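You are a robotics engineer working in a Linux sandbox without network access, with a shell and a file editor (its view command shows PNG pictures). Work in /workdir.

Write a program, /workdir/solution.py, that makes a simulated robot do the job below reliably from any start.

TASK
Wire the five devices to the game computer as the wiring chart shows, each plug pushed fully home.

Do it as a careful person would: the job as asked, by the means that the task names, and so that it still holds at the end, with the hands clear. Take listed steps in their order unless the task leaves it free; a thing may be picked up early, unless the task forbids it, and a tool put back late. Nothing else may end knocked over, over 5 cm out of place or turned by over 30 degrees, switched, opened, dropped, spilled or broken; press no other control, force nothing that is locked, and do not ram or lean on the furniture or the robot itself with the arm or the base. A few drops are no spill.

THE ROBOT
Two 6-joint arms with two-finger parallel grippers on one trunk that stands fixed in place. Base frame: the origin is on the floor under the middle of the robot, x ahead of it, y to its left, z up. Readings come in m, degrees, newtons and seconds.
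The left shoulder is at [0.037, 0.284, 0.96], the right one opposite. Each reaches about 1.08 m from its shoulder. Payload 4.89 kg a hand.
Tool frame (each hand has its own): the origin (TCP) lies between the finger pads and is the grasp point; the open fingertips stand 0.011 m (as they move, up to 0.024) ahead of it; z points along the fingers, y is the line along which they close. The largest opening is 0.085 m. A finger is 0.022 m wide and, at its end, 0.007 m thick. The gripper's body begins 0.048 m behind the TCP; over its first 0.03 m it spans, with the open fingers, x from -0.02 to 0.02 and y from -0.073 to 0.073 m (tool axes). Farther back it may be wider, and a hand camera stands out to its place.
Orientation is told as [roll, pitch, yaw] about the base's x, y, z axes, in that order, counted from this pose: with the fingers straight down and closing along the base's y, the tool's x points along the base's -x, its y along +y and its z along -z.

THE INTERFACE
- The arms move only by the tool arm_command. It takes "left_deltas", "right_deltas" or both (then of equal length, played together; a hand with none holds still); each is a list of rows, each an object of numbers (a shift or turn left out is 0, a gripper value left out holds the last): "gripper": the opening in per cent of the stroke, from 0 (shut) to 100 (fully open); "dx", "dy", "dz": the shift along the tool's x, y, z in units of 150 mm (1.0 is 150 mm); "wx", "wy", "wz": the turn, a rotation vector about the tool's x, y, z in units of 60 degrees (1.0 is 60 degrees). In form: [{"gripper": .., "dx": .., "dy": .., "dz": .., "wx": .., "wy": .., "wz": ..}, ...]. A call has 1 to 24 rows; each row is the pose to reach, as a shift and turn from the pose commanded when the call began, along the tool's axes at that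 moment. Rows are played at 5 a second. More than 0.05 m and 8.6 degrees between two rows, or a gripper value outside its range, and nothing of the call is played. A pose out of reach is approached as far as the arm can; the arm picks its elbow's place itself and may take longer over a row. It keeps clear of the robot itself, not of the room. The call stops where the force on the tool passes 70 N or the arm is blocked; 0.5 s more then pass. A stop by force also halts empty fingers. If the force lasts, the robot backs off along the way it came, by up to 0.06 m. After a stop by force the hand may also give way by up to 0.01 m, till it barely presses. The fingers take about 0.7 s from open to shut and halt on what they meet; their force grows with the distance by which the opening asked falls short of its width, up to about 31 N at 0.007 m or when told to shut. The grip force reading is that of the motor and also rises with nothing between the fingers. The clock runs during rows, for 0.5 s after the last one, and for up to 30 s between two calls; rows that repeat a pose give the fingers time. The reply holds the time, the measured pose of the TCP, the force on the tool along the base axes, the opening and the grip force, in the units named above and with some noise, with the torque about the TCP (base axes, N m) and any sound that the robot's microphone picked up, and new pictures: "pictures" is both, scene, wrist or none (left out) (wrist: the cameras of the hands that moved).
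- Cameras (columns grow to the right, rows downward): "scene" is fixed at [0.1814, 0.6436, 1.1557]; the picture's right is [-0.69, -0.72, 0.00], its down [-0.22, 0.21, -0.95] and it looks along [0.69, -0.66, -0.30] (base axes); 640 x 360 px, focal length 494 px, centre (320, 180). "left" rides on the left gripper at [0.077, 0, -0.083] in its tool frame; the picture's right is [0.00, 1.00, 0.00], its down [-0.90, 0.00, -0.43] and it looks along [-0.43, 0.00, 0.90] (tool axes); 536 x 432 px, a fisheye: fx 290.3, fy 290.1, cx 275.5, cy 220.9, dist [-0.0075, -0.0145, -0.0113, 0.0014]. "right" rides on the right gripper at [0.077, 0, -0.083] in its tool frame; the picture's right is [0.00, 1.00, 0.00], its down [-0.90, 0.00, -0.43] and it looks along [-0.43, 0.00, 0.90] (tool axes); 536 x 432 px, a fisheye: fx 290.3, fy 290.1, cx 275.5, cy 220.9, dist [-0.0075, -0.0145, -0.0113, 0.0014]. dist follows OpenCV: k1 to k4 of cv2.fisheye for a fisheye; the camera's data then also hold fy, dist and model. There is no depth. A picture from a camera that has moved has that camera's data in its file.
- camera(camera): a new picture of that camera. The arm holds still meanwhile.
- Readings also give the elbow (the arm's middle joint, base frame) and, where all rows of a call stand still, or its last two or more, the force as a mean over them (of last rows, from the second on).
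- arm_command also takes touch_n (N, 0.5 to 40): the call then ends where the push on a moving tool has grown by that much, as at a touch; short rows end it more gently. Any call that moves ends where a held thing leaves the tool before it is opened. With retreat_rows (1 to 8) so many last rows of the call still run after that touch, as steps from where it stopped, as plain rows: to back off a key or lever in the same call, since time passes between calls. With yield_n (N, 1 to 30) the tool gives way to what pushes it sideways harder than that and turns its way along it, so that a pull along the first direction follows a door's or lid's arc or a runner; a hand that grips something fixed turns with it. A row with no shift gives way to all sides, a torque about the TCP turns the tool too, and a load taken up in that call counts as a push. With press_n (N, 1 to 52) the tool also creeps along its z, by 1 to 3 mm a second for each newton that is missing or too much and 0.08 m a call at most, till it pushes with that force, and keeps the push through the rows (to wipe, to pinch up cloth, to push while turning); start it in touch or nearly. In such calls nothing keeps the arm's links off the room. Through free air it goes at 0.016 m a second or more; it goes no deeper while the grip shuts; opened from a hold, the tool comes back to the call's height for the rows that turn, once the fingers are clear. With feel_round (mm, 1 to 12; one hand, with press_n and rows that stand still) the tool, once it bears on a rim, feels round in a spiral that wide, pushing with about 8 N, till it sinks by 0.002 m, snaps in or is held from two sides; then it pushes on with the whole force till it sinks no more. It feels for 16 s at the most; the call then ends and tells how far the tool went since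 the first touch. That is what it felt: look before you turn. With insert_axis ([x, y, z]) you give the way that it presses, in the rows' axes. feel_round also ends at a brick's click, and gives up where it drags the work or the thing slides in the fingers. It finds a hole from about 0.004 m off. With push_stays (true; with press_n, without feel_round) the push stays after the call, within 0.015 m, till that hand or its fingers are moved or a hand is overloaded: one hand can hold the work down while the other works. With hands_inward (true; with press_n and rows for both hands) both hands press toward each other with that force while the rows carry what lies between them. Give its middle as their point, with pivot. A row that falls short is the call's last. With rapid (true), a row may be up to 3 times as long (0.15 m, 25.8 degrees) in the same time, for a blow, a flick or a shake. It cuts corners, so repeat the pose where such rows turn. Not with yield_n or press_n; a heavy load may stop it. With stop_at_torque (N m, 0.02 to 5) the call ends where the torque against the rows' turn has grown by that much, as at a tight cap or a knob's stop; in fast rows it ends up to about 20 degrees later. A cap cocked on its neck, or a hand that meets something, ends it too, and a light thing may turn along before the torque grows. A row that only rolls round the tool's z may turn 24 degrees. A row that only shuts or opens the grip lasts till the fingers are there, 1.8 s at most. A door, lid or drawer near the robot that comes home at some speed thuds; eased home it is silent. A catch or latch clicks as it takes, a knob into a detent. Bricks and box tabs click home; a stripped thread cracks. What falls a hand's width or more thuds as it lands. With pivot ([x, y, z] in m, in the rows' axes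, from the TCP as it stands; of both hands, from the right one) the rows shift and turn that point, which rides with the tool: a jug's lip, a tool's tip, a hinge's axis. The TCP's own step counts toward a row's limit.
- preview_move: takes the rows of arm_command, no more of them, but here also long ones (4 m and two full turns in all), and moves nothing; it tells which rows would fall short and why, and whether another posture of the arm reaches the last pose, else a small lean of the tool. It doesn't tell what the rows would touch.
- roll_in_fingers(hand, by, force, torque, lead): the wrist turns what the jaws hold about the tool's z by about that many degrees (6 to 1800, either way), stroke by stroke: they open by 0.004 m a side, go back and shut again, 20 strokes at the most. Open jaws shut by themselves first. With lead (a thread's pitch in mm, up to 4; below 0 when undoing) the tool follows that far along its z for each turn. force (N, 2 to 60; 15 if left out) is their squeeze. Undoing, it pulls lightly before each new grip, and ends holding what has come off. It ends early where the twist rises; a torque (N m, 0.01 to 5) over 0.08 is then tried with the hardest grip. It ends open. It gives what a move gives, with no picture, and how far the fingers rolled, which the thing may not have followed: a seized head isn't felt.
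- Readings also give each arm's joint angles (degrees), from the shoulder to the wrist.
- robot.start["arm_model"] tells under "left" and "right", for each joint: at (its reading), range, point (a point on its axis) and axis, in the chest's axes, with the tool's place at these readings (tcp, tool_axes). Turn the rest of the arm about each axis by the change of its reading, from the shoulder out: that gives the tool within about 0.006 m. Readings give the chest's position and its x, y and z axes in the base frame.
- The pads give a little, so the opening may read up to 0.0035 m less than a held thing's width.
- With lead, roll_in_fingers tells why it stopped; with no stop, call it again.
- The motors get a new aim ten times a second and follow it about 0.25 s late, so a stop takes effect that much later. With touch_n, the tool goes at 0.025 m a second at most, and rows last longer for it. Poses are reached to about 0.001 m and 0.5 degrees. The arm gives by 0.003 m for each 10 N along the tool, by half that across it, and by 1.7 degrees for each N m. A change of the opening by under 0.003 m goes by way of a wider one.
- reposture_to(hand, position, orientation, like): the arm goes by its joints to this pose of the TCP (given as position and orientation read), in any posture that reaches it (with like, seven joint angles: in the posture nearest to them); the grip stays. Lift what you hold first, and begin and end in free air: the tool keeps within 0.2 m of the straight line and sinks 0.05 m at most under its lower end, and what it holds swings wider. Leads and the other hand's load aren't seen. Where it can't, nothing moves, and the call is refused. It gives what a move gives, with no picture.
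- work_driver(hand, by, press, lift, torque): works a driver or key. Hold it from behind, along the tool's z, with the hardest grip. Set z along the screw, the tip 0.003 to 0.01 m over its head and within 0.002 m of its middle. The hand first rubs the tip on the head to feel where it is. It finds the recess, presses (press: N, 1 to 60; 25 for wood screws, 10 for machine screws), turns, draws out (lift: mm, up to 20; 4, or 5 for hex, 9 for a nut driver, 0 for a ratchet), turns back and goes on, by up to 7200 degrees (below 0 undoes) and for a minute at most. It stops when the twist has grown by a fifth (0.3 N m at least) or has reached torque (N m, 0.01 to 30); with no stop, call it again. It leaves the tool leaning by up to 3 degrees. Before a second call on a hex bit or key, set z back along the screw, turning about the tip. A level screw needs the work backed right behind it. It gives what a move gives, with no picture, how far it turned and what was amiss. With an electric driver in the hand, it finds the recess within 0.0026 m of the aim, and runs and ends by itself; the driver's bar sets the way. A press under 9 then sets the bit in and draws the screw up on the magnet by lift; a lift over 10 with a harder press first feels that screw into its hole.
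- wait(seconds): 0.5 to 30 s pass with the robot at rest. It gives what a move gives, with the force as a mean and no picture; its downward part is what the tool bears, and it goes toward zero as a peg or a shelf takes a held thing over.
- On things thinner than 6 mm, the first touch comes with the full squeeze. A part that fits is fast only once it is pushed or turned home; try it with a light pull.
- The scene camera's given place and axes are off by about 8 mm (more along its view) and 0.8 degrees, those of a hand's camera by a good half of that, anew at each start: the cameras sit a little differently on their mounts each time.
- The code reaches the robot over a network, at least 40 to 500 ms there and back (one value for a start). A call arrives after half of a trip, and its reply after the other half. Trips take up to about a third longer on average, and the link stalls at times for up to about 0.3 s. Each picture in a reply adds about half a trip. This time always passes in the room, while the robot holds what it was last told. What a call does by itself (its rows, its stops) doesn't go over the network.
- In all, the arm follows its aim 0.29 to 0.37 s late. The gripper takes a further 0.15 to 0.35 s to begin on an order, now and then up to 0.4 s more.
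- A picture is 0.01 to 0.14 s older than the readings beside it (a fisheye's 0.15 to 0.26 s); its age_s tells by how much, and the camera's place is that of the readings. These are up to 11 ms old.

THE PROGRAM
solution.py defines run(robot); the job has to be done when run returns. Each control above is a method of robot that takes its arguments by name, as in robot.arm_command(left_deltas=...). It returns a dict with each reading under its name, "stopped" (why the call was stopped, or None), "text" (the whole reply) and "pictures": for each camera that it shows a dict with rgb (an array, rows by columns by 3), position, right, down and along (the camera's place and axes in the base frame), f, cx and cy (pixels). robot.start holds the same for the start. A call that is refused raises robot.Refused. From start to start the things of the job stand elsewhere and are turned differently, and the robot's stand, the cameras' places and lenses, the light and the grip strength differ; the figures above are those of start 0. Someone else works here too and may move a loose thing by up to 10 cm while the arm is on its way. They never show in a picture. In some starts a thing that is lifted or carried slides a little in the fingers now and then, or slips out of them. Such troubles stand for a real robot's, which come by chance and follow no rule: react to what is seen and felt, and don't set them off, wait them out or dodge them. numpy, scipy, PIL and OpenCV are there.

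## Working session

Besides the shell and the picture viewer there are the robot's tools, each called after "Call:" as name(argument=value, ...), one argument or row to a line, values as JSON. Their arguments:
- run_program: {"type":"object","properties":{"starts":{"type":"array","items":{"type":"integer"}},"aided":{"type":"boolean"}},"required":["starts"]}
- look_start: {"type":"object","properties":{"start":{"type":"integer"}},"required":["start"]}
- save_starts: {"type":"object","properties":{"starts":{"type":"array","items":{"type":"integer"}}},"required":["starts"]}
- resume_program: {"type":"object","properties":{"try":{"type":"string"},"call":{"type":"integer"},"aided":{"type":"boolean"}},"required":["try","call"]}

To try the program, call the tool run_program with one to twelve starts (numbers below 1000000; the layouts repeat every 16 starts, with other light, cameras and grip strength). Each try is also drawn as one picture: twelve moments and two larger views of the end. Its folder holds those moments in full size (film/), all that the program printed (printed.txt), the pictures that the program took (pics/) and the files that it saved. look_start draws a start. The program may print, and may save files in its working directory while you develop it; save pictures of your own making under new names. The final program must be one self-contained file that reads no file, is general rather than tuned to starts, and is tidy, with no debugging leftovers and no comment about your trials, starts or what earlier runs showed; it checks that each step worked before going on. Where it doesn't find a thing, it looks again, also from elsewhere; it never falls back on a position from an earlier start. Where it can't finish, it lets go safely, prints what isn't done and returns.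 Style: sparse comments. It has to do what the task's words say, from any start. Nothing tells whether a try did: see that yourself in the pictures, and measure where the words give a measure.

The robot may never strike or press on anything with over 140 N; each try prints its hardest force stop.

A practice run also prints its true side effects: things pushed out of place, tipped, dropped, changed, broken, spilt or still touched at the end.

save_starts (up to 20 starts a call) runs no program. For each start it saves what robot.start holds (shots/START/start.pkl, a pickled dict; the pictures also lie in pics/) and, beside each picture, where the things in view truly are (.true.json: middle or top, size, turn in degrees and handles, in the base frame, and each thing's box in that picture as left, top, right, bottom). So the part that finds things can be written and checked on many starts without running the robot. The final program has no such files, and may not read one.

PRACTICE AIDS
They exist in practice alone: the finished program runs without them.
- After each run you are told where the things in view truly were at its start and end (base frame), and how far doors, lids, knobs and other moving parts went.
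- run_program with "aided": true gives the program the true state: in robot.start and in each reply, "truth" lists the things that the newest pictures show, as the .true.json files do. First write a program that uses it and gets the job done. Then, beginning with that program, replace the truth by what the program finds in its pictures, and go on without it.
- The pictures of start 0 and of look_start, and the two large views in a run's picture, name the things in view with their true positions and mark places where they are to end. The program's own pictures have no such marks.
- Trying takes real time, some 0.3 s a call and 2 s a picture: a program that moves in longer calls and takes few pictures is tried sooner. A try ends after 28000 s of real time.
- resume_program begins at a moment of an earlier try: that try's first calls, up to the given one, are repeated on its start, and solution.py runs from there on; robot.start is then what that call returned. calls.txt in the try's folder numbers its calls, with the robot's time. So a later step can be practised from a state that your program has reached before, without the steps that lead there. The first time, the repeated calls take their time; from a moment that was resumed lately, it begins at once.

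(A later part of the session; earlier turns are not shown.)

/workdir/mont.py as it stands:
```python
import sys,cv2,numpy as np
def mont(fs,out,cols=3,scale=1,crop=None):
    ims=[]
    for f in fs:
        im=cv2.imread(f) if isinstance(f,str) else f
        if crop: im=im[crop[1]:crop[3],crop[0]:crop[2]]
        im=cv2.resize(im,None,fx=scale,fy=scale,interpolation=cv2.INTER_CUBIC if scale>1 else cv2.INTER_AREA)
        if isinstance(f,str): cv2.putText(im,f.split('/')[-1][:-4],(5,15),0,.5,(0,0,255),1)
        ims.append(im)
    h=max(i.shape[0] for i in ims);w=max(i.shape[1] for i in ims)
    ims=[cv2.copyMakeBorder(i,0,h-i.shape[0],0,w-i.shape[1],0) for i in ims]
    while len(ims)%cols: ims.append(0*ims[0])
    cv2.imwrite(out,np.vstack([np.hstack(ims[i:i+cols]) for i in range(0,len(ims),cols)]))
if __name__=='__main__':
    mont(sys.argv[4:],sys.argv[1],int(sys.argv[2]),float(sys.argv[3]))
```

View /workdir/runs/022_start303/film.png

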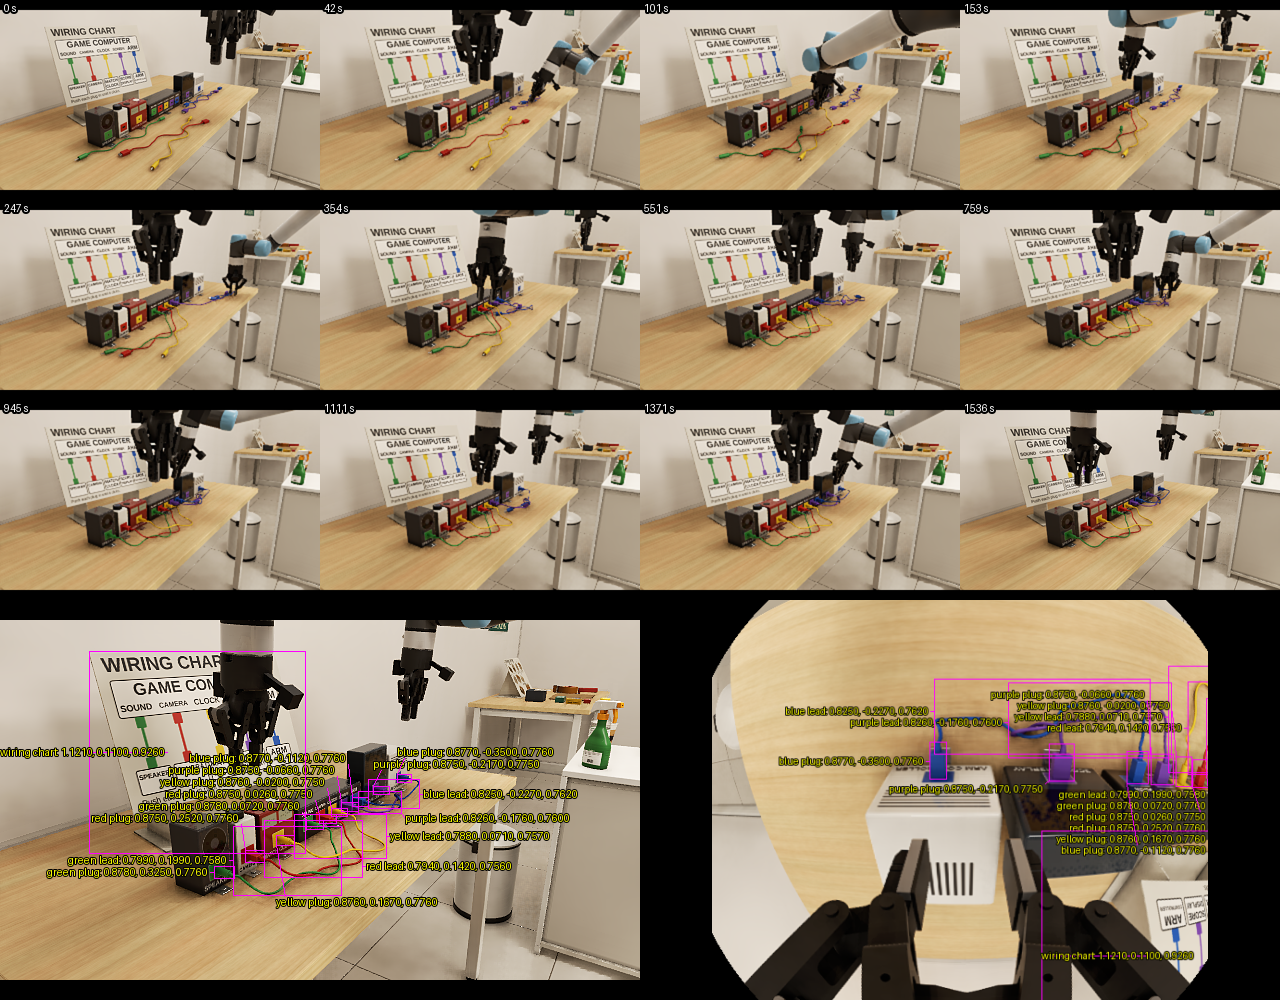

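```bash
cd /workdir && cat > solution.py <<'E'
def run(robot):
    print(robot.start["text"])
    for hand in ("left", "right"):
        robot.camera(camera=hand)
    robot.camera(camera="scene")
E
ls runs/022_start303/pics | tail -12; ls runs/022_start304/pics | grep png | tr '\n' ' '
```

```text
601_left.json
601_left.png
609_left.json
609_left.png
617_left.json
617_left.png
617_right.json
617_right.png
618_left.json
618_left.png
618_right.json
618_right.png
000_left.png 000_right.png 000_scene.png 001_left.png 001_right.png 002_left.png 002_right.png 004_left.png 004_right.png 005_left.png 005_right.png 007_left.png 007_right.png 008_left.png 008_right.png 010_left.png 010_right.png 013_left.png 025_left.png 025_right.png 028_left.png 033_left.png 034_left.png 041_left.png 041_right.png 045_right.png 050_right.png 051_right.png 058_left.png 058_right.png 061_right.png 066_right.png 067_right.png 074_left.png 074_right.png 077_right.png 081_right.png 082_right.png 089_left.png 089_right.png 092_left.png 102_left.png 102_right.png 105_left.png 110_left.png 111_left.png 118_left.png 118_right.png 119_left.png 119_right.png 120_left.png 120_right.png 123_left.png 127_left.png 128_left.png 135_left.png 135_right.png 138_left.png 142_left.png 143_left.png 149_left.png 149_right.png 152_right.png 156_right.png 157_right.png 161_right.png 166_left.png 166_right.png 169_right.png 173_right.png 174_right.png 180_left.png 180_right.png 182_left.png 192_left.png 192_right.png 194_left.png 198_left.png 199_left.png 205_left.png 205_right.png 207_left.png 211_left.png 212_left.png 219_left.png 219_right.png 221_right.png 230_right.png 239_right.png 247_right.png 256_right.png 264_right.png 273_left.png 281_left.png 290_left.png 298_left.png 306_left.png 306_right.png 307_left.png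 307_right.png 309_right.png 317_left.png 317_right.png 
```

Call:
resume_program(
  try="022_start304",
  call=87,
)

```text
start 304: the program ran to its end; ended at 266 s after 3 calls; force stops 1, the hardest at 94 N; side effects: set green lead a is still touched; set green lead is still touched; picture: runs/023_start304/film.png
truly, at the start (base frame, m): green lead middle [0.854, 0.208, 0.743]; green plug middle [0.852, 0.021, 0.746], turned 176.0 degrees; green plug middle [0.877, 0.396, 0.746], turned -4.0 degrees; red lead middle [0.794, 0.183, 0.743]; red plug middle [0.784, -0.002, 0.745], turned 177.0 degrees; red plug middle [0.803, 0.369, 0.745], turned -3.0 degrees; yellow lead middle [0.712, 0.095, 0.743]; yellow plug middle [0.725, -0.09, 0.746], turned -176.0 degrees; yellow plug middle [0.699, 0.28, 0.746], turned 4.0 degrees; purple lead middle [0.838, -0.31, 0.743]; purple plug middle [0.812, -0.126, 0.746], turned 8.0 degrees; purple plug middle [0.864, -0.494, 0.746], turned -172.0 degrees; blue lead middle [0.777, -0.316, 0.743]; blue plug middle [0.768, -0.128, 0.747], turned 3.0 degrees; blue plug middle [0.785, -0.503, 0.747], turned -177.0 degrees
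truly, at the end (base frame, m): green lead middle [0.802, 0.144, 0.788]; green plug middle [0.88, 0.027, 0.779], turned -81.0 degrees; green plug middle [0.791, 0.319, 0.746], turned -8.0 degrees; red lead middle [0.79, 0.104, 0.751]; red plug middle [0.875, -0.024, 0.777], turned -90.0 degrees; red plug middle [0.801, 0.284, 0.745], turned -10.0 degrees; yellow lead middle [0.755, 0.049, 0.751]; yellow plug middle [0.876, -0.07, 0.776], turned -90.0 degrees; yellow plug middle [0.702, 0.227, 0.747], turned 9.0 degrees; purple lead middle [0.796, -0.236, 0.754]; purple plug middle [0.875, -0.116, 0.777], turned -90.0 degrees; purple plug middle [0.832, -0.41, 0.746], turned -154.0 degrees; blue lead middle [0.781, -0.283, 0.754]; blue plug middle [0.877, -0.162, 0.777], turned -90.0 degrees; blue plug middle [0.777, -0.465, 0.747], turned -171.0 degrees; wiring chart middle [1.143, -0.004, 0.926], turned -80.0 degrees
time: 264.2
left_position: [0.8775, 0.0252, 0.7998]
left_orientation: [2.0, 0.7, 0.3]
left_force: [-5.6, 1.9, 3.1]
left_mean force: [-30.98, 10.97, 3.7]
left_torque: [-0.05, -0.08, 0.0]
left_grip_width: 0.0115
left_grip_force: 36.9
left_joint angles: [17.7, 76.5, 0.0, 15.8, 91.0, 91.7, 18.1]
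left_elbow: [0.45, 0.2856, 1.0594]
right_position: [0.6098, -0.5194, 1.0383]
right_orientation: [0.2, 0.0, 0.2]
right_force: [0.6, 0.4, 0.0]
right_mean force: [-0.49, -0.23, -0.37]
right_torque: [0.01, -0.01, -0.02]
right_grip_width: 0.03
right_grip_force: 0.1
right_joint angles: [-24.2, 8.6, 0.0, 96.1, 104.7, 89.8, -24.4]
right_elbow: [0.1196, -0.4395, 1.3794]
left joints allow a turn about the tool's z of: [190.0, -150.0]
chest position: [-0.0002, 0.0, 0.9601]
chest axes: [[1.0, 0.0, 0.0002], [0.0, 1.0, -0.0001], [-0.0002, 0.0001, 1.0]]
stops so far: 1, the hardest at 94 N
stopped in row 3 (left hand): the force on the tool passed its limit at 94 N (the readings are from after the stop); the commanded pose is now the measured one
```

```bash
cd /workdir && cp final_v2.py solution.py && md5sum solution.py && ls runs/023_start304 runs/023_start304/pics && python3 mont.py v/b.png 2 1.3 runs/022_start304/pics/092_left.png runs/022_start304/pics/102_left.png runs/022_start304/pics/110_left.png runs/022_start304/pics/111_left.png $(ls runs/023_start304/pics/*left.png | tail -1) runs/022_start304/pics/118_left.png
```

```text
edae0aa09ea1943b9594ed687ddb3269  solution.py
runs/023_start304:
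calls.txt
film
film.png
pics
printed.txt
solution.py

runs/023_start304/pics:
117_left.json
117_left.png
118_right.json
118_right.png
119_scene.json
119_scene.png
```

View /workdir/v/b.png

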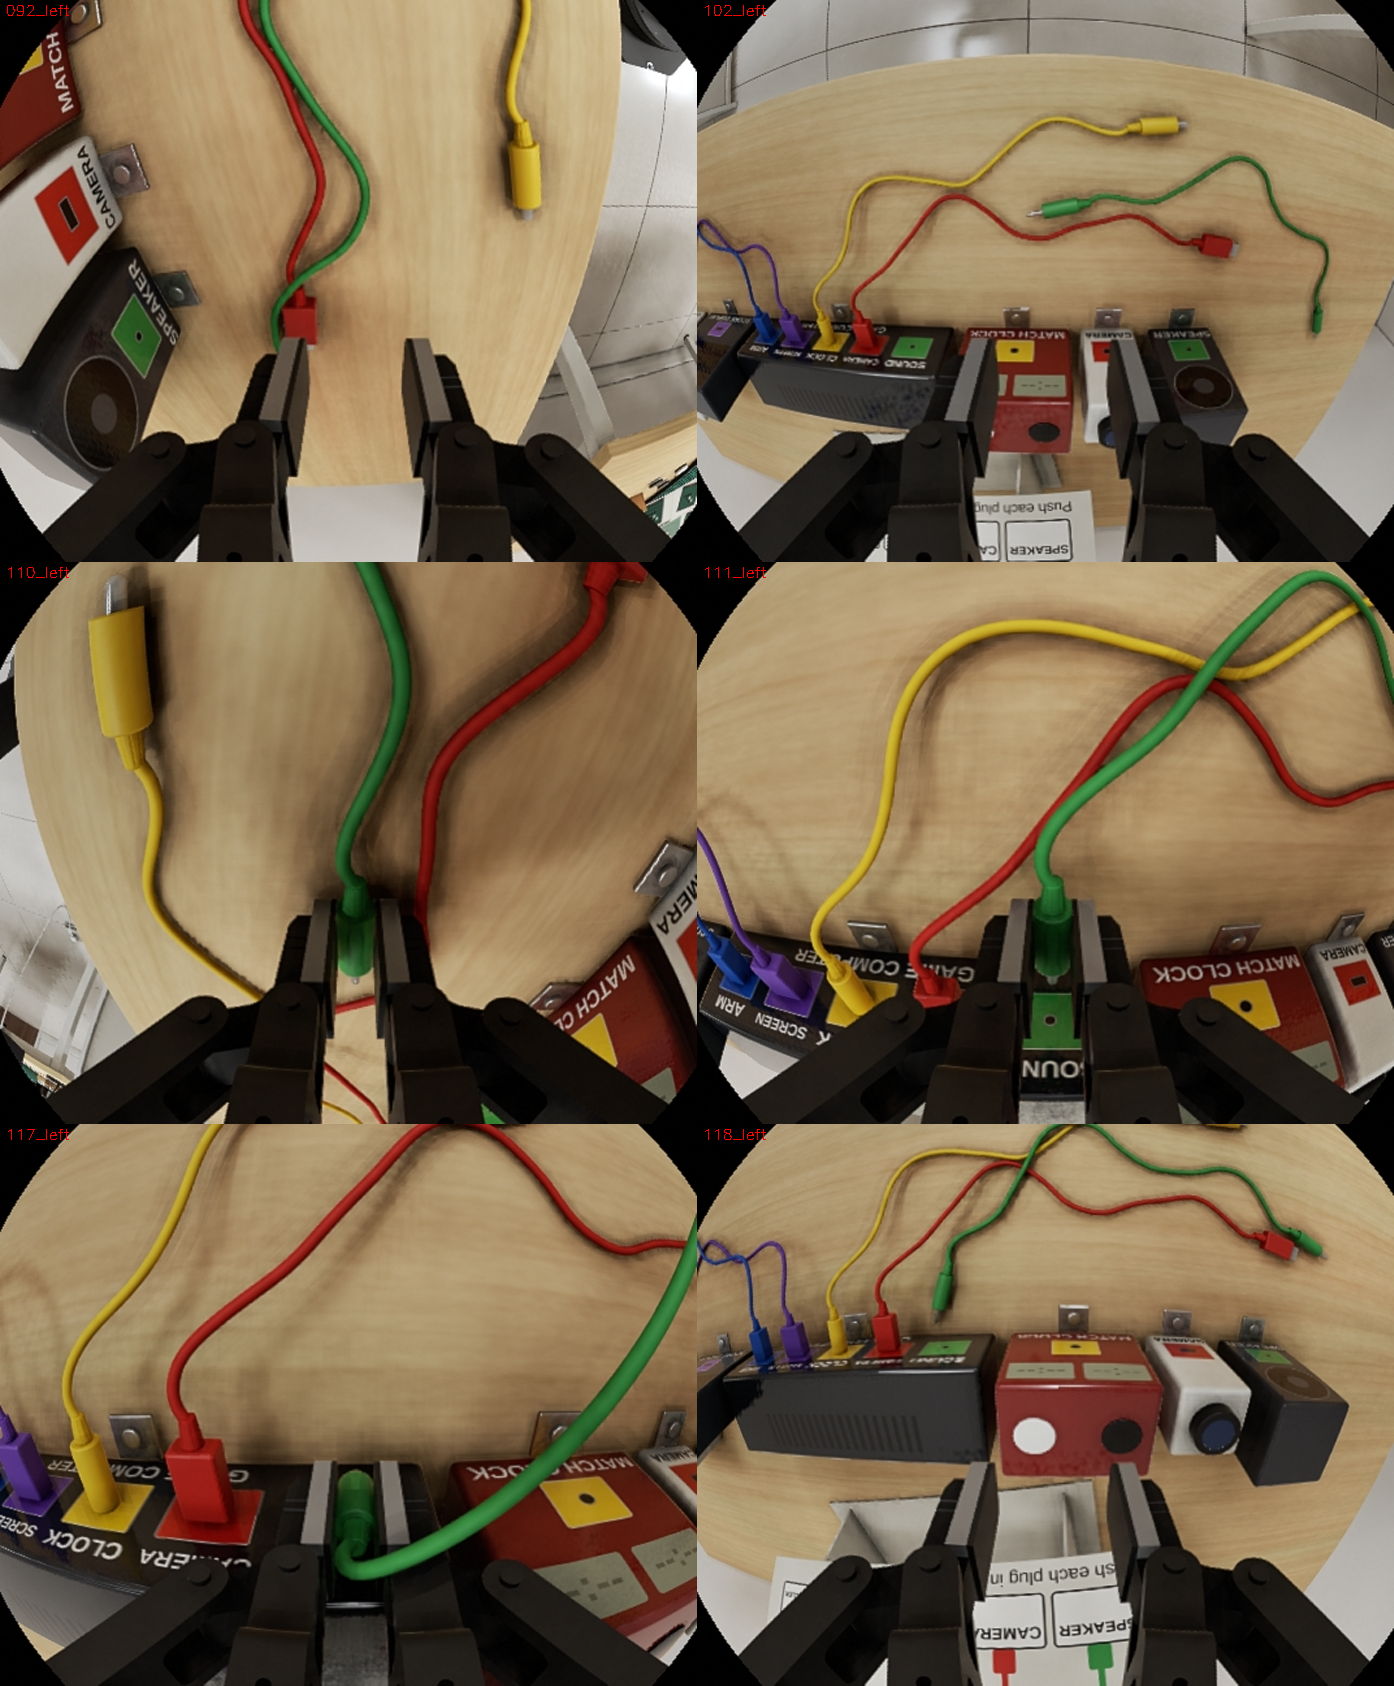

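```bash
cd /workdir && cat > probe.py <<'E'
def run(robot):
    print(robot.start["text"])
    for hand in ("left", "right"):
        robot.camera(camera=hand)
    robot.camera(camera="scene")
E
cp probe.py solution.py; cat src/c_plugs.py
```

```text
BOOT = 10 * MM


def ring(x, radius, count=24):
    angle = np.arange(count) * 2 * np.pi / count
    return np.stack([np.full(count, x), radius * np.cos(angle), radius * np.sin(angle)], axis=1)


def block(x0, x1, width, height, is_round):
    if is_round:
        return np.vstack([ring(x0, width / 2), ring(x1, width / 2)])
    return np.array(list(itertools.product((x0, x1), (-width / 2, width / 2), (-height / 2, height / 2))))


@dataclass
class Plug:
    """A plug's pose: the middle of its body, and axes with x toward the tip and y across its width.

    fringe is how many pixels of its colour the finger pads mirror on either side.
    """
    colour: str
    middle: np.ndarray
    axes: np.ndarray
    score: float = 0.0
    fringe: float = 0.0

    @property
    def kind(self):
        return KINDS[self.colour]

    @property
    def yaw(self):
        return np.arctan2(self.axes[1, 0], self.axes[0, 0])

    @property
    def tip(self):
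        return self.middle + self.axes[:, 0] * (self.kind.body / 2 + self.kind.tip) * MM

    def place(self, points):
        return self.middle + points @ self.axes.T

    def moved(self, step):
        return replace(self, middle=self.middle + step[:3], axes=turn(step[3:6]) @ self.axes,
                       fringe=self.fringe + step[6])

    def reversed(self):
        return replace(self, axes=self.axes * (-1, -1, 1))

    def seen_from(self, pose):
        return replace(self, middle=(self.middle - pose.place) @ pose.axes, axes=pose.axes.T @ self.axes)

    def carried_by(self, pose):
        return replace(self, middle=pose.to_base(self.middle), axes=pose.axes @ self.axes)

    def body_points(self, inset=0.0):
        k = self.kind
        half = k.body / 2 * MM - inset
        return block(-half, half, k.width * MM - 2 * inset, k.height * MM - 2 * inset, k.round)

    def boot_points(self):
        rear = -self.kind.body / 2 * MM
        return np.vstack([ring(rear, 3.6 * MM, 8), ring(rear - BOOT, 2.7 * MM, 8)])

    def tip_points(self):
        k = self.kind
        width, height = (np.array(k.hole) - 2.2) * MM
        return block(k.body / 2 * MM, (k.body / 2 + k.tip) * MM, width, height, k.round)

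    def hull(self, view, points):
        return cv2.convexHull(view.project(self.place(points)).astype(np.float32))

    def covers(self, view, *parts):
        """The pixels that these parts of the plug fill."""
        pixels = np.zeros(view.labels.shape, np.uint8)
        for part in parts:
            cv2.fillConvexPoly(pixels, np.round(self.hull(view, part) * 8).astype(np.int32), 1, shift=3)
        return pixels > 0


def silhouette(view, plug, spacing=1.5):
    """Points round the body's outline in plug axes, and their outward normals in the picture."""
    points = plug.body_points(plug.kind.bevel * MM)
    pixels = view.project(plug.place(points))
    order = cv2.convexHull(pixels.astype(np.float32), returnPoints=False).ravel()
    order = np.append(order, order[0])
    along = np.r_[0.0, np.cumsum(np.linalg.norm(np.diff(pixels[order], axis=0), axis=1))]
    at = np.arange(0.3, along[-1], spacing)
    side = np.searchsorted(along, at) - 1
    share = ((at - along[side]) / (along[side + 1] - along[side]))[:, None]
    rim = points[order[side]] * (1 - share) + points[order[side + 1]] * share
    normals = unit(pixels[order[side + 1]] - pixels[order[side]])[:, ::-1] * [1, -1]
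    outward = np.sum(normals * (view.project(plug.place(rim)) - pixels.mean(axis=0)), axis=1)
    return rim, normals * np.sign(outward)[:, None]


def outline_pixels(view, plug, rim, normals):
    points = plug.place(rim)
    swell = plug.kind.bevel * MM * view.focal[0] / np.linalg.norm(points - view.frame()[0], axis=1)
    return view.project(points) + normals * (swell + plug.fringe * (abs(normals[:, 0]) > 0.8))[:, None]


def colour_edges(view, colour, pixels, normals, reach):
    """How far along each normal the colour ends, and where such an edge was found."""
    step = 0.25
    offsets = np.arange(-reach - 3, reach + 3.01, step)
    profile = view.sample(pixels[:, None] + offsets[None, :, None] * normals[:, None], mode=cv2.INTER_CUBIC)
    own = classify(profile, 10) == COLOURS.index(colour)
    gap, rows = int(2.5 / step), np.arange(len(pixels))
    at = np.arange(gap + 1, len(offsets) - gap - 1)
    ends = own[:, at] & ~own[:, at + 1] & own[:, at - gap // 2] & ~own[:, at + gap]
    rough = at[np.argmin(np.where(ends, abs(offsets[at]), np.inf), axis=1)]
    window = profile[rows[:, None], rough[:, None] + np.arange(-gap, gap + 1)]
    # Splitting off the background's hue keeps shadows from shifting the edge.
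    inner, outer = window[:, :2].mean(axis=1), window[:, -2:].mean(axis=1)
    outer = unit(outer + GREY * 0.1)
    way = unit(inner - outer * np.sum(inner * outer, axis=1, keepdims=True))
    fall = np.maximum(-np.diff(np.einsum("nsc,nc->ns", window, way), axis=1), 0.0) ** 2
    fine = (fall @ (np.arange(-gap, gap) + 0.5)) / np.maximum(fall.sum(axis=1), 1e-9)
    return offsets[rough] + fine * step, ends.any(axis=1) & view.shows(pixels)


def edge_marks(view, plug, reach):
    """Outline points of the plug's body with the edge pixels that the picture has for them."""
    rim, normals = silhouette(view, plug)
    pixels = outline_pixels(view, plug, rim, normals)
    shift, found = colour_edges(view, plug.colour, pixels, normals, reach)
    free = np.ones(len(rim), bool)
    parts = [plug.boot_points()]
    if (view.frame()[0] - plug.middle) @ plug.axes[:, 0] > plug.kind.body / 2 * MM:
        parts.append(plug.tip_points())
    for part in parts:
        hull = plug.hull(view, part)
        free &= np.array([cv2.pointPolygonTest(hull, tuple(p), True) < -1.5 for p in pixels.tolist()])
    keep = free & found
    return rim[keep], normals[keep], (pixels + normals * shift[:, None])[keep], max(free.sum(), 1)


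def fit_plug(views, plug, prior, reaches=(7, 5, 3, 2, 2)):
    """Fits the plug's outline to the pictures; prior(plug) gives what else is expected, in sigmas."""
    for reach in reaches:
        marks = [(view, *edge_marks(view, plug, reach)) for view in views]
        if sum(len(m[1]) for m in marks) < 8:
            return replace(plug, score=0.0)

        def gaps(trial):
            return np.concatenate([np.sum((outline_pixels(view, trial, rim, normals) - edge) * normals, axis=1)
                                   for view, rim, normals, edge, _ in marks])

        def misfit(step):
            trial = plug.moved(step)
            width = 0.25 * reach
            gap = gaps(trial)
            return np.concatenate([gap / np.sqrt(1 + (gap / width) ** 2), prior(trial)])

        plug = plug.moved(least_squares(misfit, np.zeros(7), x_scale=[MM] * 3 + [0.05] * 3 + [1], max_nfev=6).x)
    plug.score = np.sum(abs(gaps(plug)) < 1.0) / sum(m[-1] for m in marks)
    return plug


def rest_height(plug):
    """How high the body's middle is when it rests on a flat top with these axes."""
    return -(plug.body_points() @ plug.axes[2]).min()


def lying_prior(table, start, slack=1.0):
    def prior(plug):
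        spin = rotvec(plug.axes @ start.axes.T) @ start.axes[:, 0]
        loose = 1.0 if plug.kind.round else slack
        return np.array([(plug.middle[2] - rest_height(plug) - table) / (0.7 * MM * slack),
                         plug.axes[2, 0] / np.radians(1.5 * slack), spin / np.radians(2.0 * loose),
                         plug.fringe / 0.02])
    return prior


def near_prior(start, shift_mm, turn_degrees, fringe):
    """Keeps a plug near start; the sigmas are along and about start's own axes."""
    def prior(plug):
        return np.r_[(plug.middle - start.middle) @ start.axes / MM / shift_mm,
                     np.degrees(rotvec(plug.axes @ start.axes.T) @ start.axes) / turn_degrees,
                     (plug.fringe - start.fringe) / fringe]
    return prior


def lying_plug(colour, middle, yaw, roll, table):
    plug = Plug(colour, np.array(middle, float), turn(UP * yaw) @ turn([roll, 0.0, 0.0]))
    plug.middle[2] = table + rest_height(plug)
    return plug


def likeness(view, plug):
    """How well the picture bears out this plug, up to 1, and how surely its cord is at the rear."""
    half = plug.kind.body / 2 * MM
    lead_out = np.vstack([ring(-half, 3.6 * MM, 8), ring(-half - 1.8 * BOOT, 2 * MM, 8)])
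    hulls = [plug.hull(view, part) for part in (plug.body_points(0.3 * MM), lead_out, -lead_out)]
    if not view.shows(hulls[0].reshape(-1, 2), 1).all():
        return 0.0, 0.0
    margin = max(2, round(2.5 * MM * view.focal[0] / np.linalg.norm(plug.middle - view.frame()[0])))
    corners = np.vstack(hulls).reshape(-1, 2)
    low = np.maximum(corners.min(axis=0).astype(int) - margin - 1, 0)
    high = np.minimum(corners.max(axis=0).astype(int) + margin + 2, view.size)
    labels = view.labels[low[1]:high[1], low[0]:high[0]]
    own = labels == COLOURS.index(plug.colour)
    unhidden = own | (labels >= BARE)
    body, tail, nose = (cv2.fillConvexPoly(np.zeros(own.shape, np.uint8), np.round((hull - low) * 8).astype(np.int32),
                                           1, shift=3) for hull in hulls)
    halo = cv2.dilate(body, cv2.getStructuringElement(cv2.MORPH_ELLIPSE, (2 * margin + 1,) * 2)) > (body | tail)

    def share(part):
        return (own & part).sum() / max((unhidden & part).sum(), 0.7 * part.sum(), 1)

    corded = share(tail > body) - share(nose > body)
    return 0.8 * share(body > 0) + 0.25 * corded - 1.2 * (own & halo).sum() / body.sum(), corded


def plug_blobs(view, colour, table):
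    """Where this colour is thicker than a cord, taken as lying on the table."""
    mask = cv2.morphologyEx(view.mask(colour), cv2.MORPH_CLOSE, np.ones((3, 3), np.uint8))
    span = int(4 * MM * view.focal[0] / (view.frame()[0][2] - table)) * 2 + 1
    bridged = cv2.morphologyEx(mask, cv2.MORPH_CLOSE, cv2.getStructuringElement(cv2.MORPH_ELLIPSE, (span, span)))
    mask |= bridged & cv2.dilate(view.foreign(colour), np.ones((3, 3), np.uint8))
    depth = cv2.distanceTransform(mask, cv2.DIST_L2, 5)
    pixels = np.argwhere(depth > 2)[:, ::-1]
    pixels = pixels[view.rays(pixels)[:, 2] < -0.25]
    places = view.onto_plane(pixels, UP * (table + 6 * MM), UP)
    scale = np.linalg.norm(places - view.frame()[0], axis=1) / view.focal[0]
    thick = (depth[pixels[:, 1], pixels[:, 0]] - 0.5) * scale > 3.7 * MM
    core = np.zeros_like(mask)
    core[pixels[thick, 1], pixels[thick, 0]] = 1
    count, parts = cv2.connectedComponents(core)
    part = parts[pixels[:, 1], pixels[:, 0]]
    blobs = [places[part == k] for k in range(1, count)]
    return [b.mean(axis=0) for b in blobs if len(b) >= 4 and np.ptp(b, axis=0).max() < 0.06]


def read_plug(view, colour, middle, table):
    """The best reading of a plug lying near middle, flat or on its side."""
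    readings = []
    for roll in (0.0,) if KINDS[colour].round else (0.0, np.pi / 2):
        guesses = [lying_plug(colour, middle + heading(yaw) * 1.5 * MM, yaw, roll, table)
                   for yaw in np.radians(np.arange(0, 360, 15))]
        guess = max(guesses, key=lambda guess: likeness(view, guess)[0])
        for guess in (guess, guess.reversed()):
            plug = fit_plug([view], guess, lying_prior(table, guess), (6, 4, 2))
            plug.score = 0.75 * likeness(view, plug)[0] + 0.25 * plug.score - (0.1 if roll else 0.0)
            readings.append(plug)
        if max(plug.score for plug in readings) > 0.8:
            break
    return max(readings, key=lambda plug: plug.score)
```

Call:
resume_program(
  try="022_start304",
  call=85,
)

```text
start 304: the program ran to its end; ended at 248 s after 3 calls; force stops 0; side effects: set green lead a is still touched; picture: runs/024_start304/film.png
truly, at the start (base frame, m): green lead middle [0.854, 0.208, 0.743]; green plug middle [0.852, 0.021, 0.746], turned 176.0 degrees; green plug middle [0.877, 0.396, 0.746], turned -4.0 degrees; red lead middle [0.794, 0.183, 0.743]; red plug middle [0.784, -0.002, 0.745], turned 177.0 degrees; red plug middle [0.803, 0.369, 0.745], turned -3.0 degrees; yellow lead middle [0.712, 0.095, 0.743]; yellow plug middle [0.725, -0.09, 0.746], turned -176.0 degrees; yellow plug middle [0.699, 0.28, 0.746], turned 4.0 degrees; purple lead middle [0.838, -0.31, 0.743]; purple plug middle [0.812, -0.126, 0.746], turned 8.0 degrees; purple plug middle [0.864, -0.494, 0.746], turned -172.0 degrees; blue lead middle [0.777, -0.316, 0.743]; blue plug middle [0.768, -0.128, 0.747], turned 3.0 degrees; blue plug middle [0.785, -0.503, 0.747], turned -177.0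 degrees
truly, at the end (base frame, m): green lead middle [0.766, 0.145, 0.752]; green plug middle [0.858, 0.023, 0.776], turned -90.0 degrees; green plug middle [0.793, 0.323, 0.746], turned -15.0 degrees; red lead middle [0.79, 0.104, 0.751]; red plug middle [0.875, -0.024, 0.777], turned -90.0 degrees; red plug middle [0.801, 0.284, 0.745], turned -11.0 degrees; yellow lead middle [0.755, 0.049, 0.751]; yellow plug middle [0.876, -0.07, 0.776], turned -90.0 degrees; yellow plug middle [0.702, 0.227, 0.747], turned 9.0 degrees; purple lead middle [0.796, -0.236, 0.754]; purple plug middle [0.875, -0.116, 0.777], turned -90.0 degrees; purple plug middle [0.832, -0.41, 0.746], turned -154.0 degrees; blue lead middle [0.781, -0.283, 0.754]; blue plug middle [0.877, -0.162, 0.777], turned -90.0 degrees; blue plug middle [0.777, -0.465, 0.747], turned -171.0 degrees; wiring chart middle [1.143, -0.004, 0.926], turned -80.0 degrees
time: 246.0
left_position: [0.8496, 0.0232, 0.7966]
left_orientation: [-0.3, -7.5, 0.2]
left_force: [-0.2, -0.7, 0.8]
left_torque: [0.0, -0.02, -0.05]
left_grip_width: 0.0123
left_grip_force: 36.8
left_joint angles: [18.5, 62.4, 0.0, 47.5, 117.1, 92.1, 18.6]
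left_elbow: [0.4175, 0.2892, 1.1574]
right_position: [0.61, -0.5196, 1.0379]
right_orientation: [0.2, 0.0, 0.2]
right_force: [-0.2, 0.1, -0.1]
right_torque: [0.03, 0.02, 0.0]
right_grip_width: 0.0297
right_grip_force: 0.1
right_joint angles: [-24.2, 8.6, 0.0, 96.2, 104.7, 89.8, -24.4]
right_elbow: [0.1194, -0.4394, 1.3796]
left joints allow a turn about the tool's z of: [190.0, -150.0]
chest position: [-0.0, -0.0001, 0.9601]
chest axes: [[1.0, 0.0, 0.0], [0.0, 1.0, 0.0], [0.0, 0.0, 1.0]]
```

Call:
resume_program(
  try="022_start304",
  call=86,
)

```text
start 304: the program ran to its end; ended at 264 s after 3 calls; force stops 0; side effects: set green lead a is still touched; picture: runs/025_start304/film.png
truly, at the start (base frame, m): green lead middle [0.854, 0.208, 0.743]; green plug middle [0.852, 0.021, 0.746], turned 176.0 degrees; green plug middle [0.877, 0.396, 0.746], turned -4.0 degrees; red lead middle [0.794, 0.183, 0.743]; red plug middle [0.784, -0.002, 0.745], turned 177.0 degrees; red plug middle [0.803, 0.369, 0.745], turned -3.0 degrees; yellow lead middle [0.712, 0.095, 0.743]; yellow plug middle [0.725, -0.09, 0.746], turned -176.0 degrees; yellow plug middle [0.699, 0.28, 0.746], turned 4.0 degrees; purple lead middle [0.838, -0.31, 0.743]; purple plug middle [0.812, -0.126, 0.746], turned 8.0 degrees; purple plug middle [0.864, -0.494, 0.746], turned -172.0 degrees; blue lead middle [0.777, -0.316, 0.743]; blue plug middle [0.768, -0.128, 0.747], turned 3.0 degrees; blue plug middle [0.785, -0.503, 0.747], turned -177.0 degrees
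truly, at the end (base frame, m): green lead middle [0.802, 0.144, 0.79]; green plug middle [0.881, 0.027, 0.779], turned -82.0 degrees; green plug middle [0.791, 0.319, 0.746], turned -8.0 degrees; red lead middle [0.79, 0.104, 0.751]; red plug middle [0.875, -0.024, 0.777], turned -90.0 degrees; red plug middle [0.801, 0.284, 0.745], turned -10.0 degrees; yellow lead middle [0.755, 0.049, 0.751]; yellow plug middle [0.876, -0.07, 0.776], turned -90.0 degrees; yellow plug middle [0.702, 0.227, 0.747], turned 9.0 degrees; purple lead middle [0.796, -0.236, 0.754]; purple plug middle [0.875, -0.116, 0.777], turned -90.0 degrees; purple plug middle [0.832, -0.41, 0.746], turned -154.0 degrees; blue lead middle [0.781, -0.283, 0.754]; blue plug middle [0.877, -0.162, 0.777], turned -90.0 degrees; blue plug middle [0.777, -0.465, 0.747], turned -171.0 degrees; wiring chart middle [1.143, -0.004, 0.926], turned -80.0 degrees
time: 262.6
left_position: [0.877, 0.0264, 0.7992]
left_orientation: [2.6, 1.4, 0.1]
left_force: [-1.0, -0.8, 0.9]
left_mean force: [-8.35, 0.18, 0.99]
left_torque: [-0.01, -0.07, 0.03]
left_grip_width: 0.0115
left_grip_force: 36.9
left_joint angles: [17.8, 77.7, 0.0, 13.2, 88.8, 92.1, 17.9]
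left_elbow: [0.452, 0.2856, 1.0514]
right_position: [0.61, -0.5194, 1.0382]
right_orientation: [0.2, 0.0, 0.2]
right_force: [0.5, 0.4, 0.1]
right_mean force: [-0.09, -0.02, -0.03]
right_torque: [0.01, -0.02, -0.02]
right_grip_width: 0.03
right_grip_force: 0.1
right_joint angles: [-24.2, 8.6, 0.0, 96.1, 104.7, 89.8, -24.4]
right_elbow: [0.1196, -0.4395, 1.3794]
left joints allow a turn about the tool's z of: [190.0, -150.0]
the left tool went since the first touch: [0.0203, 0.0033, 0.0028]
chest position: [-0.0001, -0.0001, 0.9601]
chest axes: [[1.0, 0.0, 0.0001], [0.0, 1.0, 0.0], [-0.0001, 0.0, 1.0]]
stopped in row 10 (left hand): it sank and bears again, or is held from two sides; the commanded pose is now the measured one
```

```bash
cd /workdir && cp final_v2.py solution.py && md5sum solution.py && ls runs | tail -3
```

```text
edae0aa09ea1943b9594ed687ddb3269  solution.py
023_start304
024_start304
025_start304
```

```bash
cd /workdir && ls runs/024_start304/pics runs/025_start304/pics && python3 - <<'E'
from PIL import Image
import glob
fs=['runs/022_start304/pics/110_left.png','runs/022_start304/pics/111_left.png',glob.glob('runs/024_start304/pics/*left.png')[0],glob.glob('runs/025_start304/pics/*left.png')[0]]
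W=Image.new('RGB',(4*420,720))
for i,f in enumerate(fs):
    W.paste(Image.open(f).crop((205,190,345,430)).resize((420,720),Image.BICUBIC),(420*i,0))
W.save('v/b.png')
E
sed -n 1,149p src/a_base.py
```

```text
runs/024_start304/pics:
114_left.json
114_left.png
115_right.json
115_right.png
116_scene.json
116_scene.png

runs/025_start304/pics:
117_left.json
117_left.png
118_right.json
118_right.png
119_scene.json
119_scene.png
"""Wires five devices to the game computer, colour to colour as the chart shows."""
import functools
import itertools
from collections import Counter
from dataclasses import dataclass, replace

import cv2
import numpy as np
from scipy.optimize import least_squares
from scipy.sparse.csgraph import dijkstra
from scipy.spatial import cKDTree
from scipy.spatial.transform import Rotation

MM = 0.001
UP = np.array([0.0, 0.0, 1.0])
FINGERS_DOWN = np.diag([-1.0, 1.0, -1.0])
HANDS = ("left", "right")
SIDES = {"left": 1, "right": -1}
WOOD = np.array([200.0, 165.0, 115.0])


@dataclass(frozen=True)
class Kind:
    """A lead's colour (with the table top at WOOD) and its sizes in mm."""
    rgb: tuple
    round: bool
    width: float
    height: float
    body: float
    bevel: float
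    tip: float
    hole: tuple


KINDS = {
    "green": Kind((62, 128, 59), True, 11.9, 11.9, 28.1, 1.2, 14.0, (5.7, 5.7)),
    "red": Kind((165, 35, 26), False, 16.7, 10.9, 27.8, 1.4, 9.0, (14.5, 7.0)),
    "yellow": Kind((198, 157, 35), True, 12.9, 12.9, 28.2, 1.2, 10.0, (7.7, 7.7)),
    "purple": Kind((97, 57, 138), False, 20.8, 11.9, 27.8, 1.5, 9.0, (16.5, 6.8)),
    "blue": Kind((35, 70, 140), False, 15.8, 13.9, 27.8, 1.5, 13.0, (14.5, 10.7)),
}
COLOURS = tuple(KINDS)
BARE, OTHER = len(COLOURS), len(COLOURS) + 1
GREY = np.array([190.0, 178.0, 165.0])
SHADES = [(kind.rgb, index) for index, kind in enumerate(KINDS.values())] + [
    ((100, 145, 85), COLOURS.index("green")), ((178, 80, 57), COLOURS.index("red")),
    ((210, 172, 55), COLOURS.index("yellow")), ((125, 85, 135), COLOURS.index("purple")),
    ((75, 95, 135), COLOURS.index("blue")),
    (WOOD, BARE), ((130, 95, 55), BARE), ((170, 120, 80), BARE), ((205, 180, 140), BARE),
    (GREY, OTHER), ((180, 178, 185), OTHER)]


def unit(v):
    return v / np.maximum(np.linalg.norm(v, axis=-1, keepdims=True), 1e-12)


def turn(rotvec):
    return Rotation.from_rotvec(rotvec).as_matrix()


def rotvec(matrix):
    return Rotation.from_matrix(matrix).as_rotvec()


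def heading(yaw):
    return np.array([np.cos(yaw), np.sin(yaw), 0.0])


def wrap(angle):
    return (angle + np.pi) % (2 * np.pi) - np.pi


def leaning(yaw, lean):
    """Tool axes with the fingers leant from straight down toward the heading yaw."""
    return turn(UP * yaw) @ turn([0.0, -lean, 0.0]) @ FINGERS_DOWN


def classify(rgb, palest=18):
    """Each pixel's index in COLOURS, or BARE for the table top, or OTHER."""
    nearest = np.argmax((rgb + 2.0) @ unit(np.array([s for s, _ in SHADES], np.float32)).T, axis=-1)
    labels = np.array([label for _, label in SHADES], np.uint8)[nearest]
    labels[np.ptp(rgb, axis=-1) < palest] = OTHER
    return labels


class View:
    """A hand camera's picture, with that camera's shared mount correction."""

    def __init__(self, hand, picture, mount):
        self.hand, self.mount = hand, mount
        self.told_origin = np.array(picture["position"], float)
        u, _, vt = np.linalg.svd(np.array([picture[k] for k in ("right", "down", "along")]).T)
        self.told_axes = u @ vt
        self.focal = np.array([picture["f"], picture.get("fy", picture["f"])])
        self.centre = np.array([picture["cx"], picture["cy"]])
        self.lens = np.array(picture["dist"], float)
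        raw = np.asarray(picture["rgb"], np.float32)
        self.rgb = (raw * (WOOD / self.wood_colour(raw))).astype(np.float32)
        self.size = np.array(raw.shape[1::-1])
        self.labels = classify(cv2.GaussianBlur(self.rgb, (0, 0), 0.6))

    @staticmethod
    def wood_colour(raw):
        pixels = raw[:260:3, 40:-40:3].reshape(-1, 3) + 1.0
        warm, pale = pixels[:, 0] / pixels[:, 1], pixels[:, 2] / pixels[:, 1]
        wood = pixels[(warm > 1.0) & (warm < 1.45) & (pale > 0.5) & (pale < 0.88) & (pixels[:, 1] > 50)]
        return np.median(wood, axis=0) if len(wood) > 200 else WOOD

    def frame(self, mount=None):
        mount = self.mount if mount is None else mount
        return self.told_origin + self.told_axes @ mount[:3], self.told_axes @ turn(mount[3:])

    def bend(self, angle):
        return angle * np.polyval(np.r_[self.lens[::-1], 1.0], angle ** 2)

    def project(self, points, mount=None):
        origin, axes = self.frame(mount)
        q = (points - origin) @ axes
        angle = np.minimum(np.arctan2(np.linalg.norm(q[..., :2], axis=-1), q[..., 2]), 1.4)
        return unit(q[..., :2]) * self.bend(angle)[..., None] * self.focal + self.centre

    def rays(self, pixels):
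        q = (pixels - self.centre) / self.focal
        angles = np.linspace(0.0, 1.4, 400)
        angle = np.interp(np.linalg.norm(q, axis=-1), self.bend(angles), angles)[..., None]
        return np.concatenate([unit(q) * np.sin(angle), np.cos(angle)], axis=-1) @ self.frame()[1].T

    def onto_plane(self, pixels, point, normal):
        origin, rays = self.frame()[0], self.rays(np.asarray(pixels, float))
        return origin + rays * (((point - origin) @ normal) / (rays @ normal))[..., None]

    def shows(self, pixels, margin=4):
        inside = np.all((pixels >= margin) & (pixels < self.size - margin), axis=-1)
        return inside & (np.linalg.norm(pixels - self.centre, axis=-1) < self.focal[0] - margin)

    def sample(self, pixels, image=None, mode=cv2.INTER_LINEAR):
        pixels = np.asarray(pixels, np.float32)
        return cv2.remap(self.rgb if image is None else image, pixels[..., 0], pixels[..., 1], mode,
                         borderMode=cv2.BORDER_REPLICATE)

    def mask(self, colour):
        return (self.labels == COLOURS.index(colour)).astype(np.uint8)

    def foreign(self, colour):
        """The pixels of the other leads' colours."""
        mask = ((self.labels < BARE) & (self.labels != COLOURS.index(colour))).astype(np.uint8)
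        return cv2.morphologyEx(mask, cv2.MORPH_OPEN, np.ones((2, 2), np.uint8))
```

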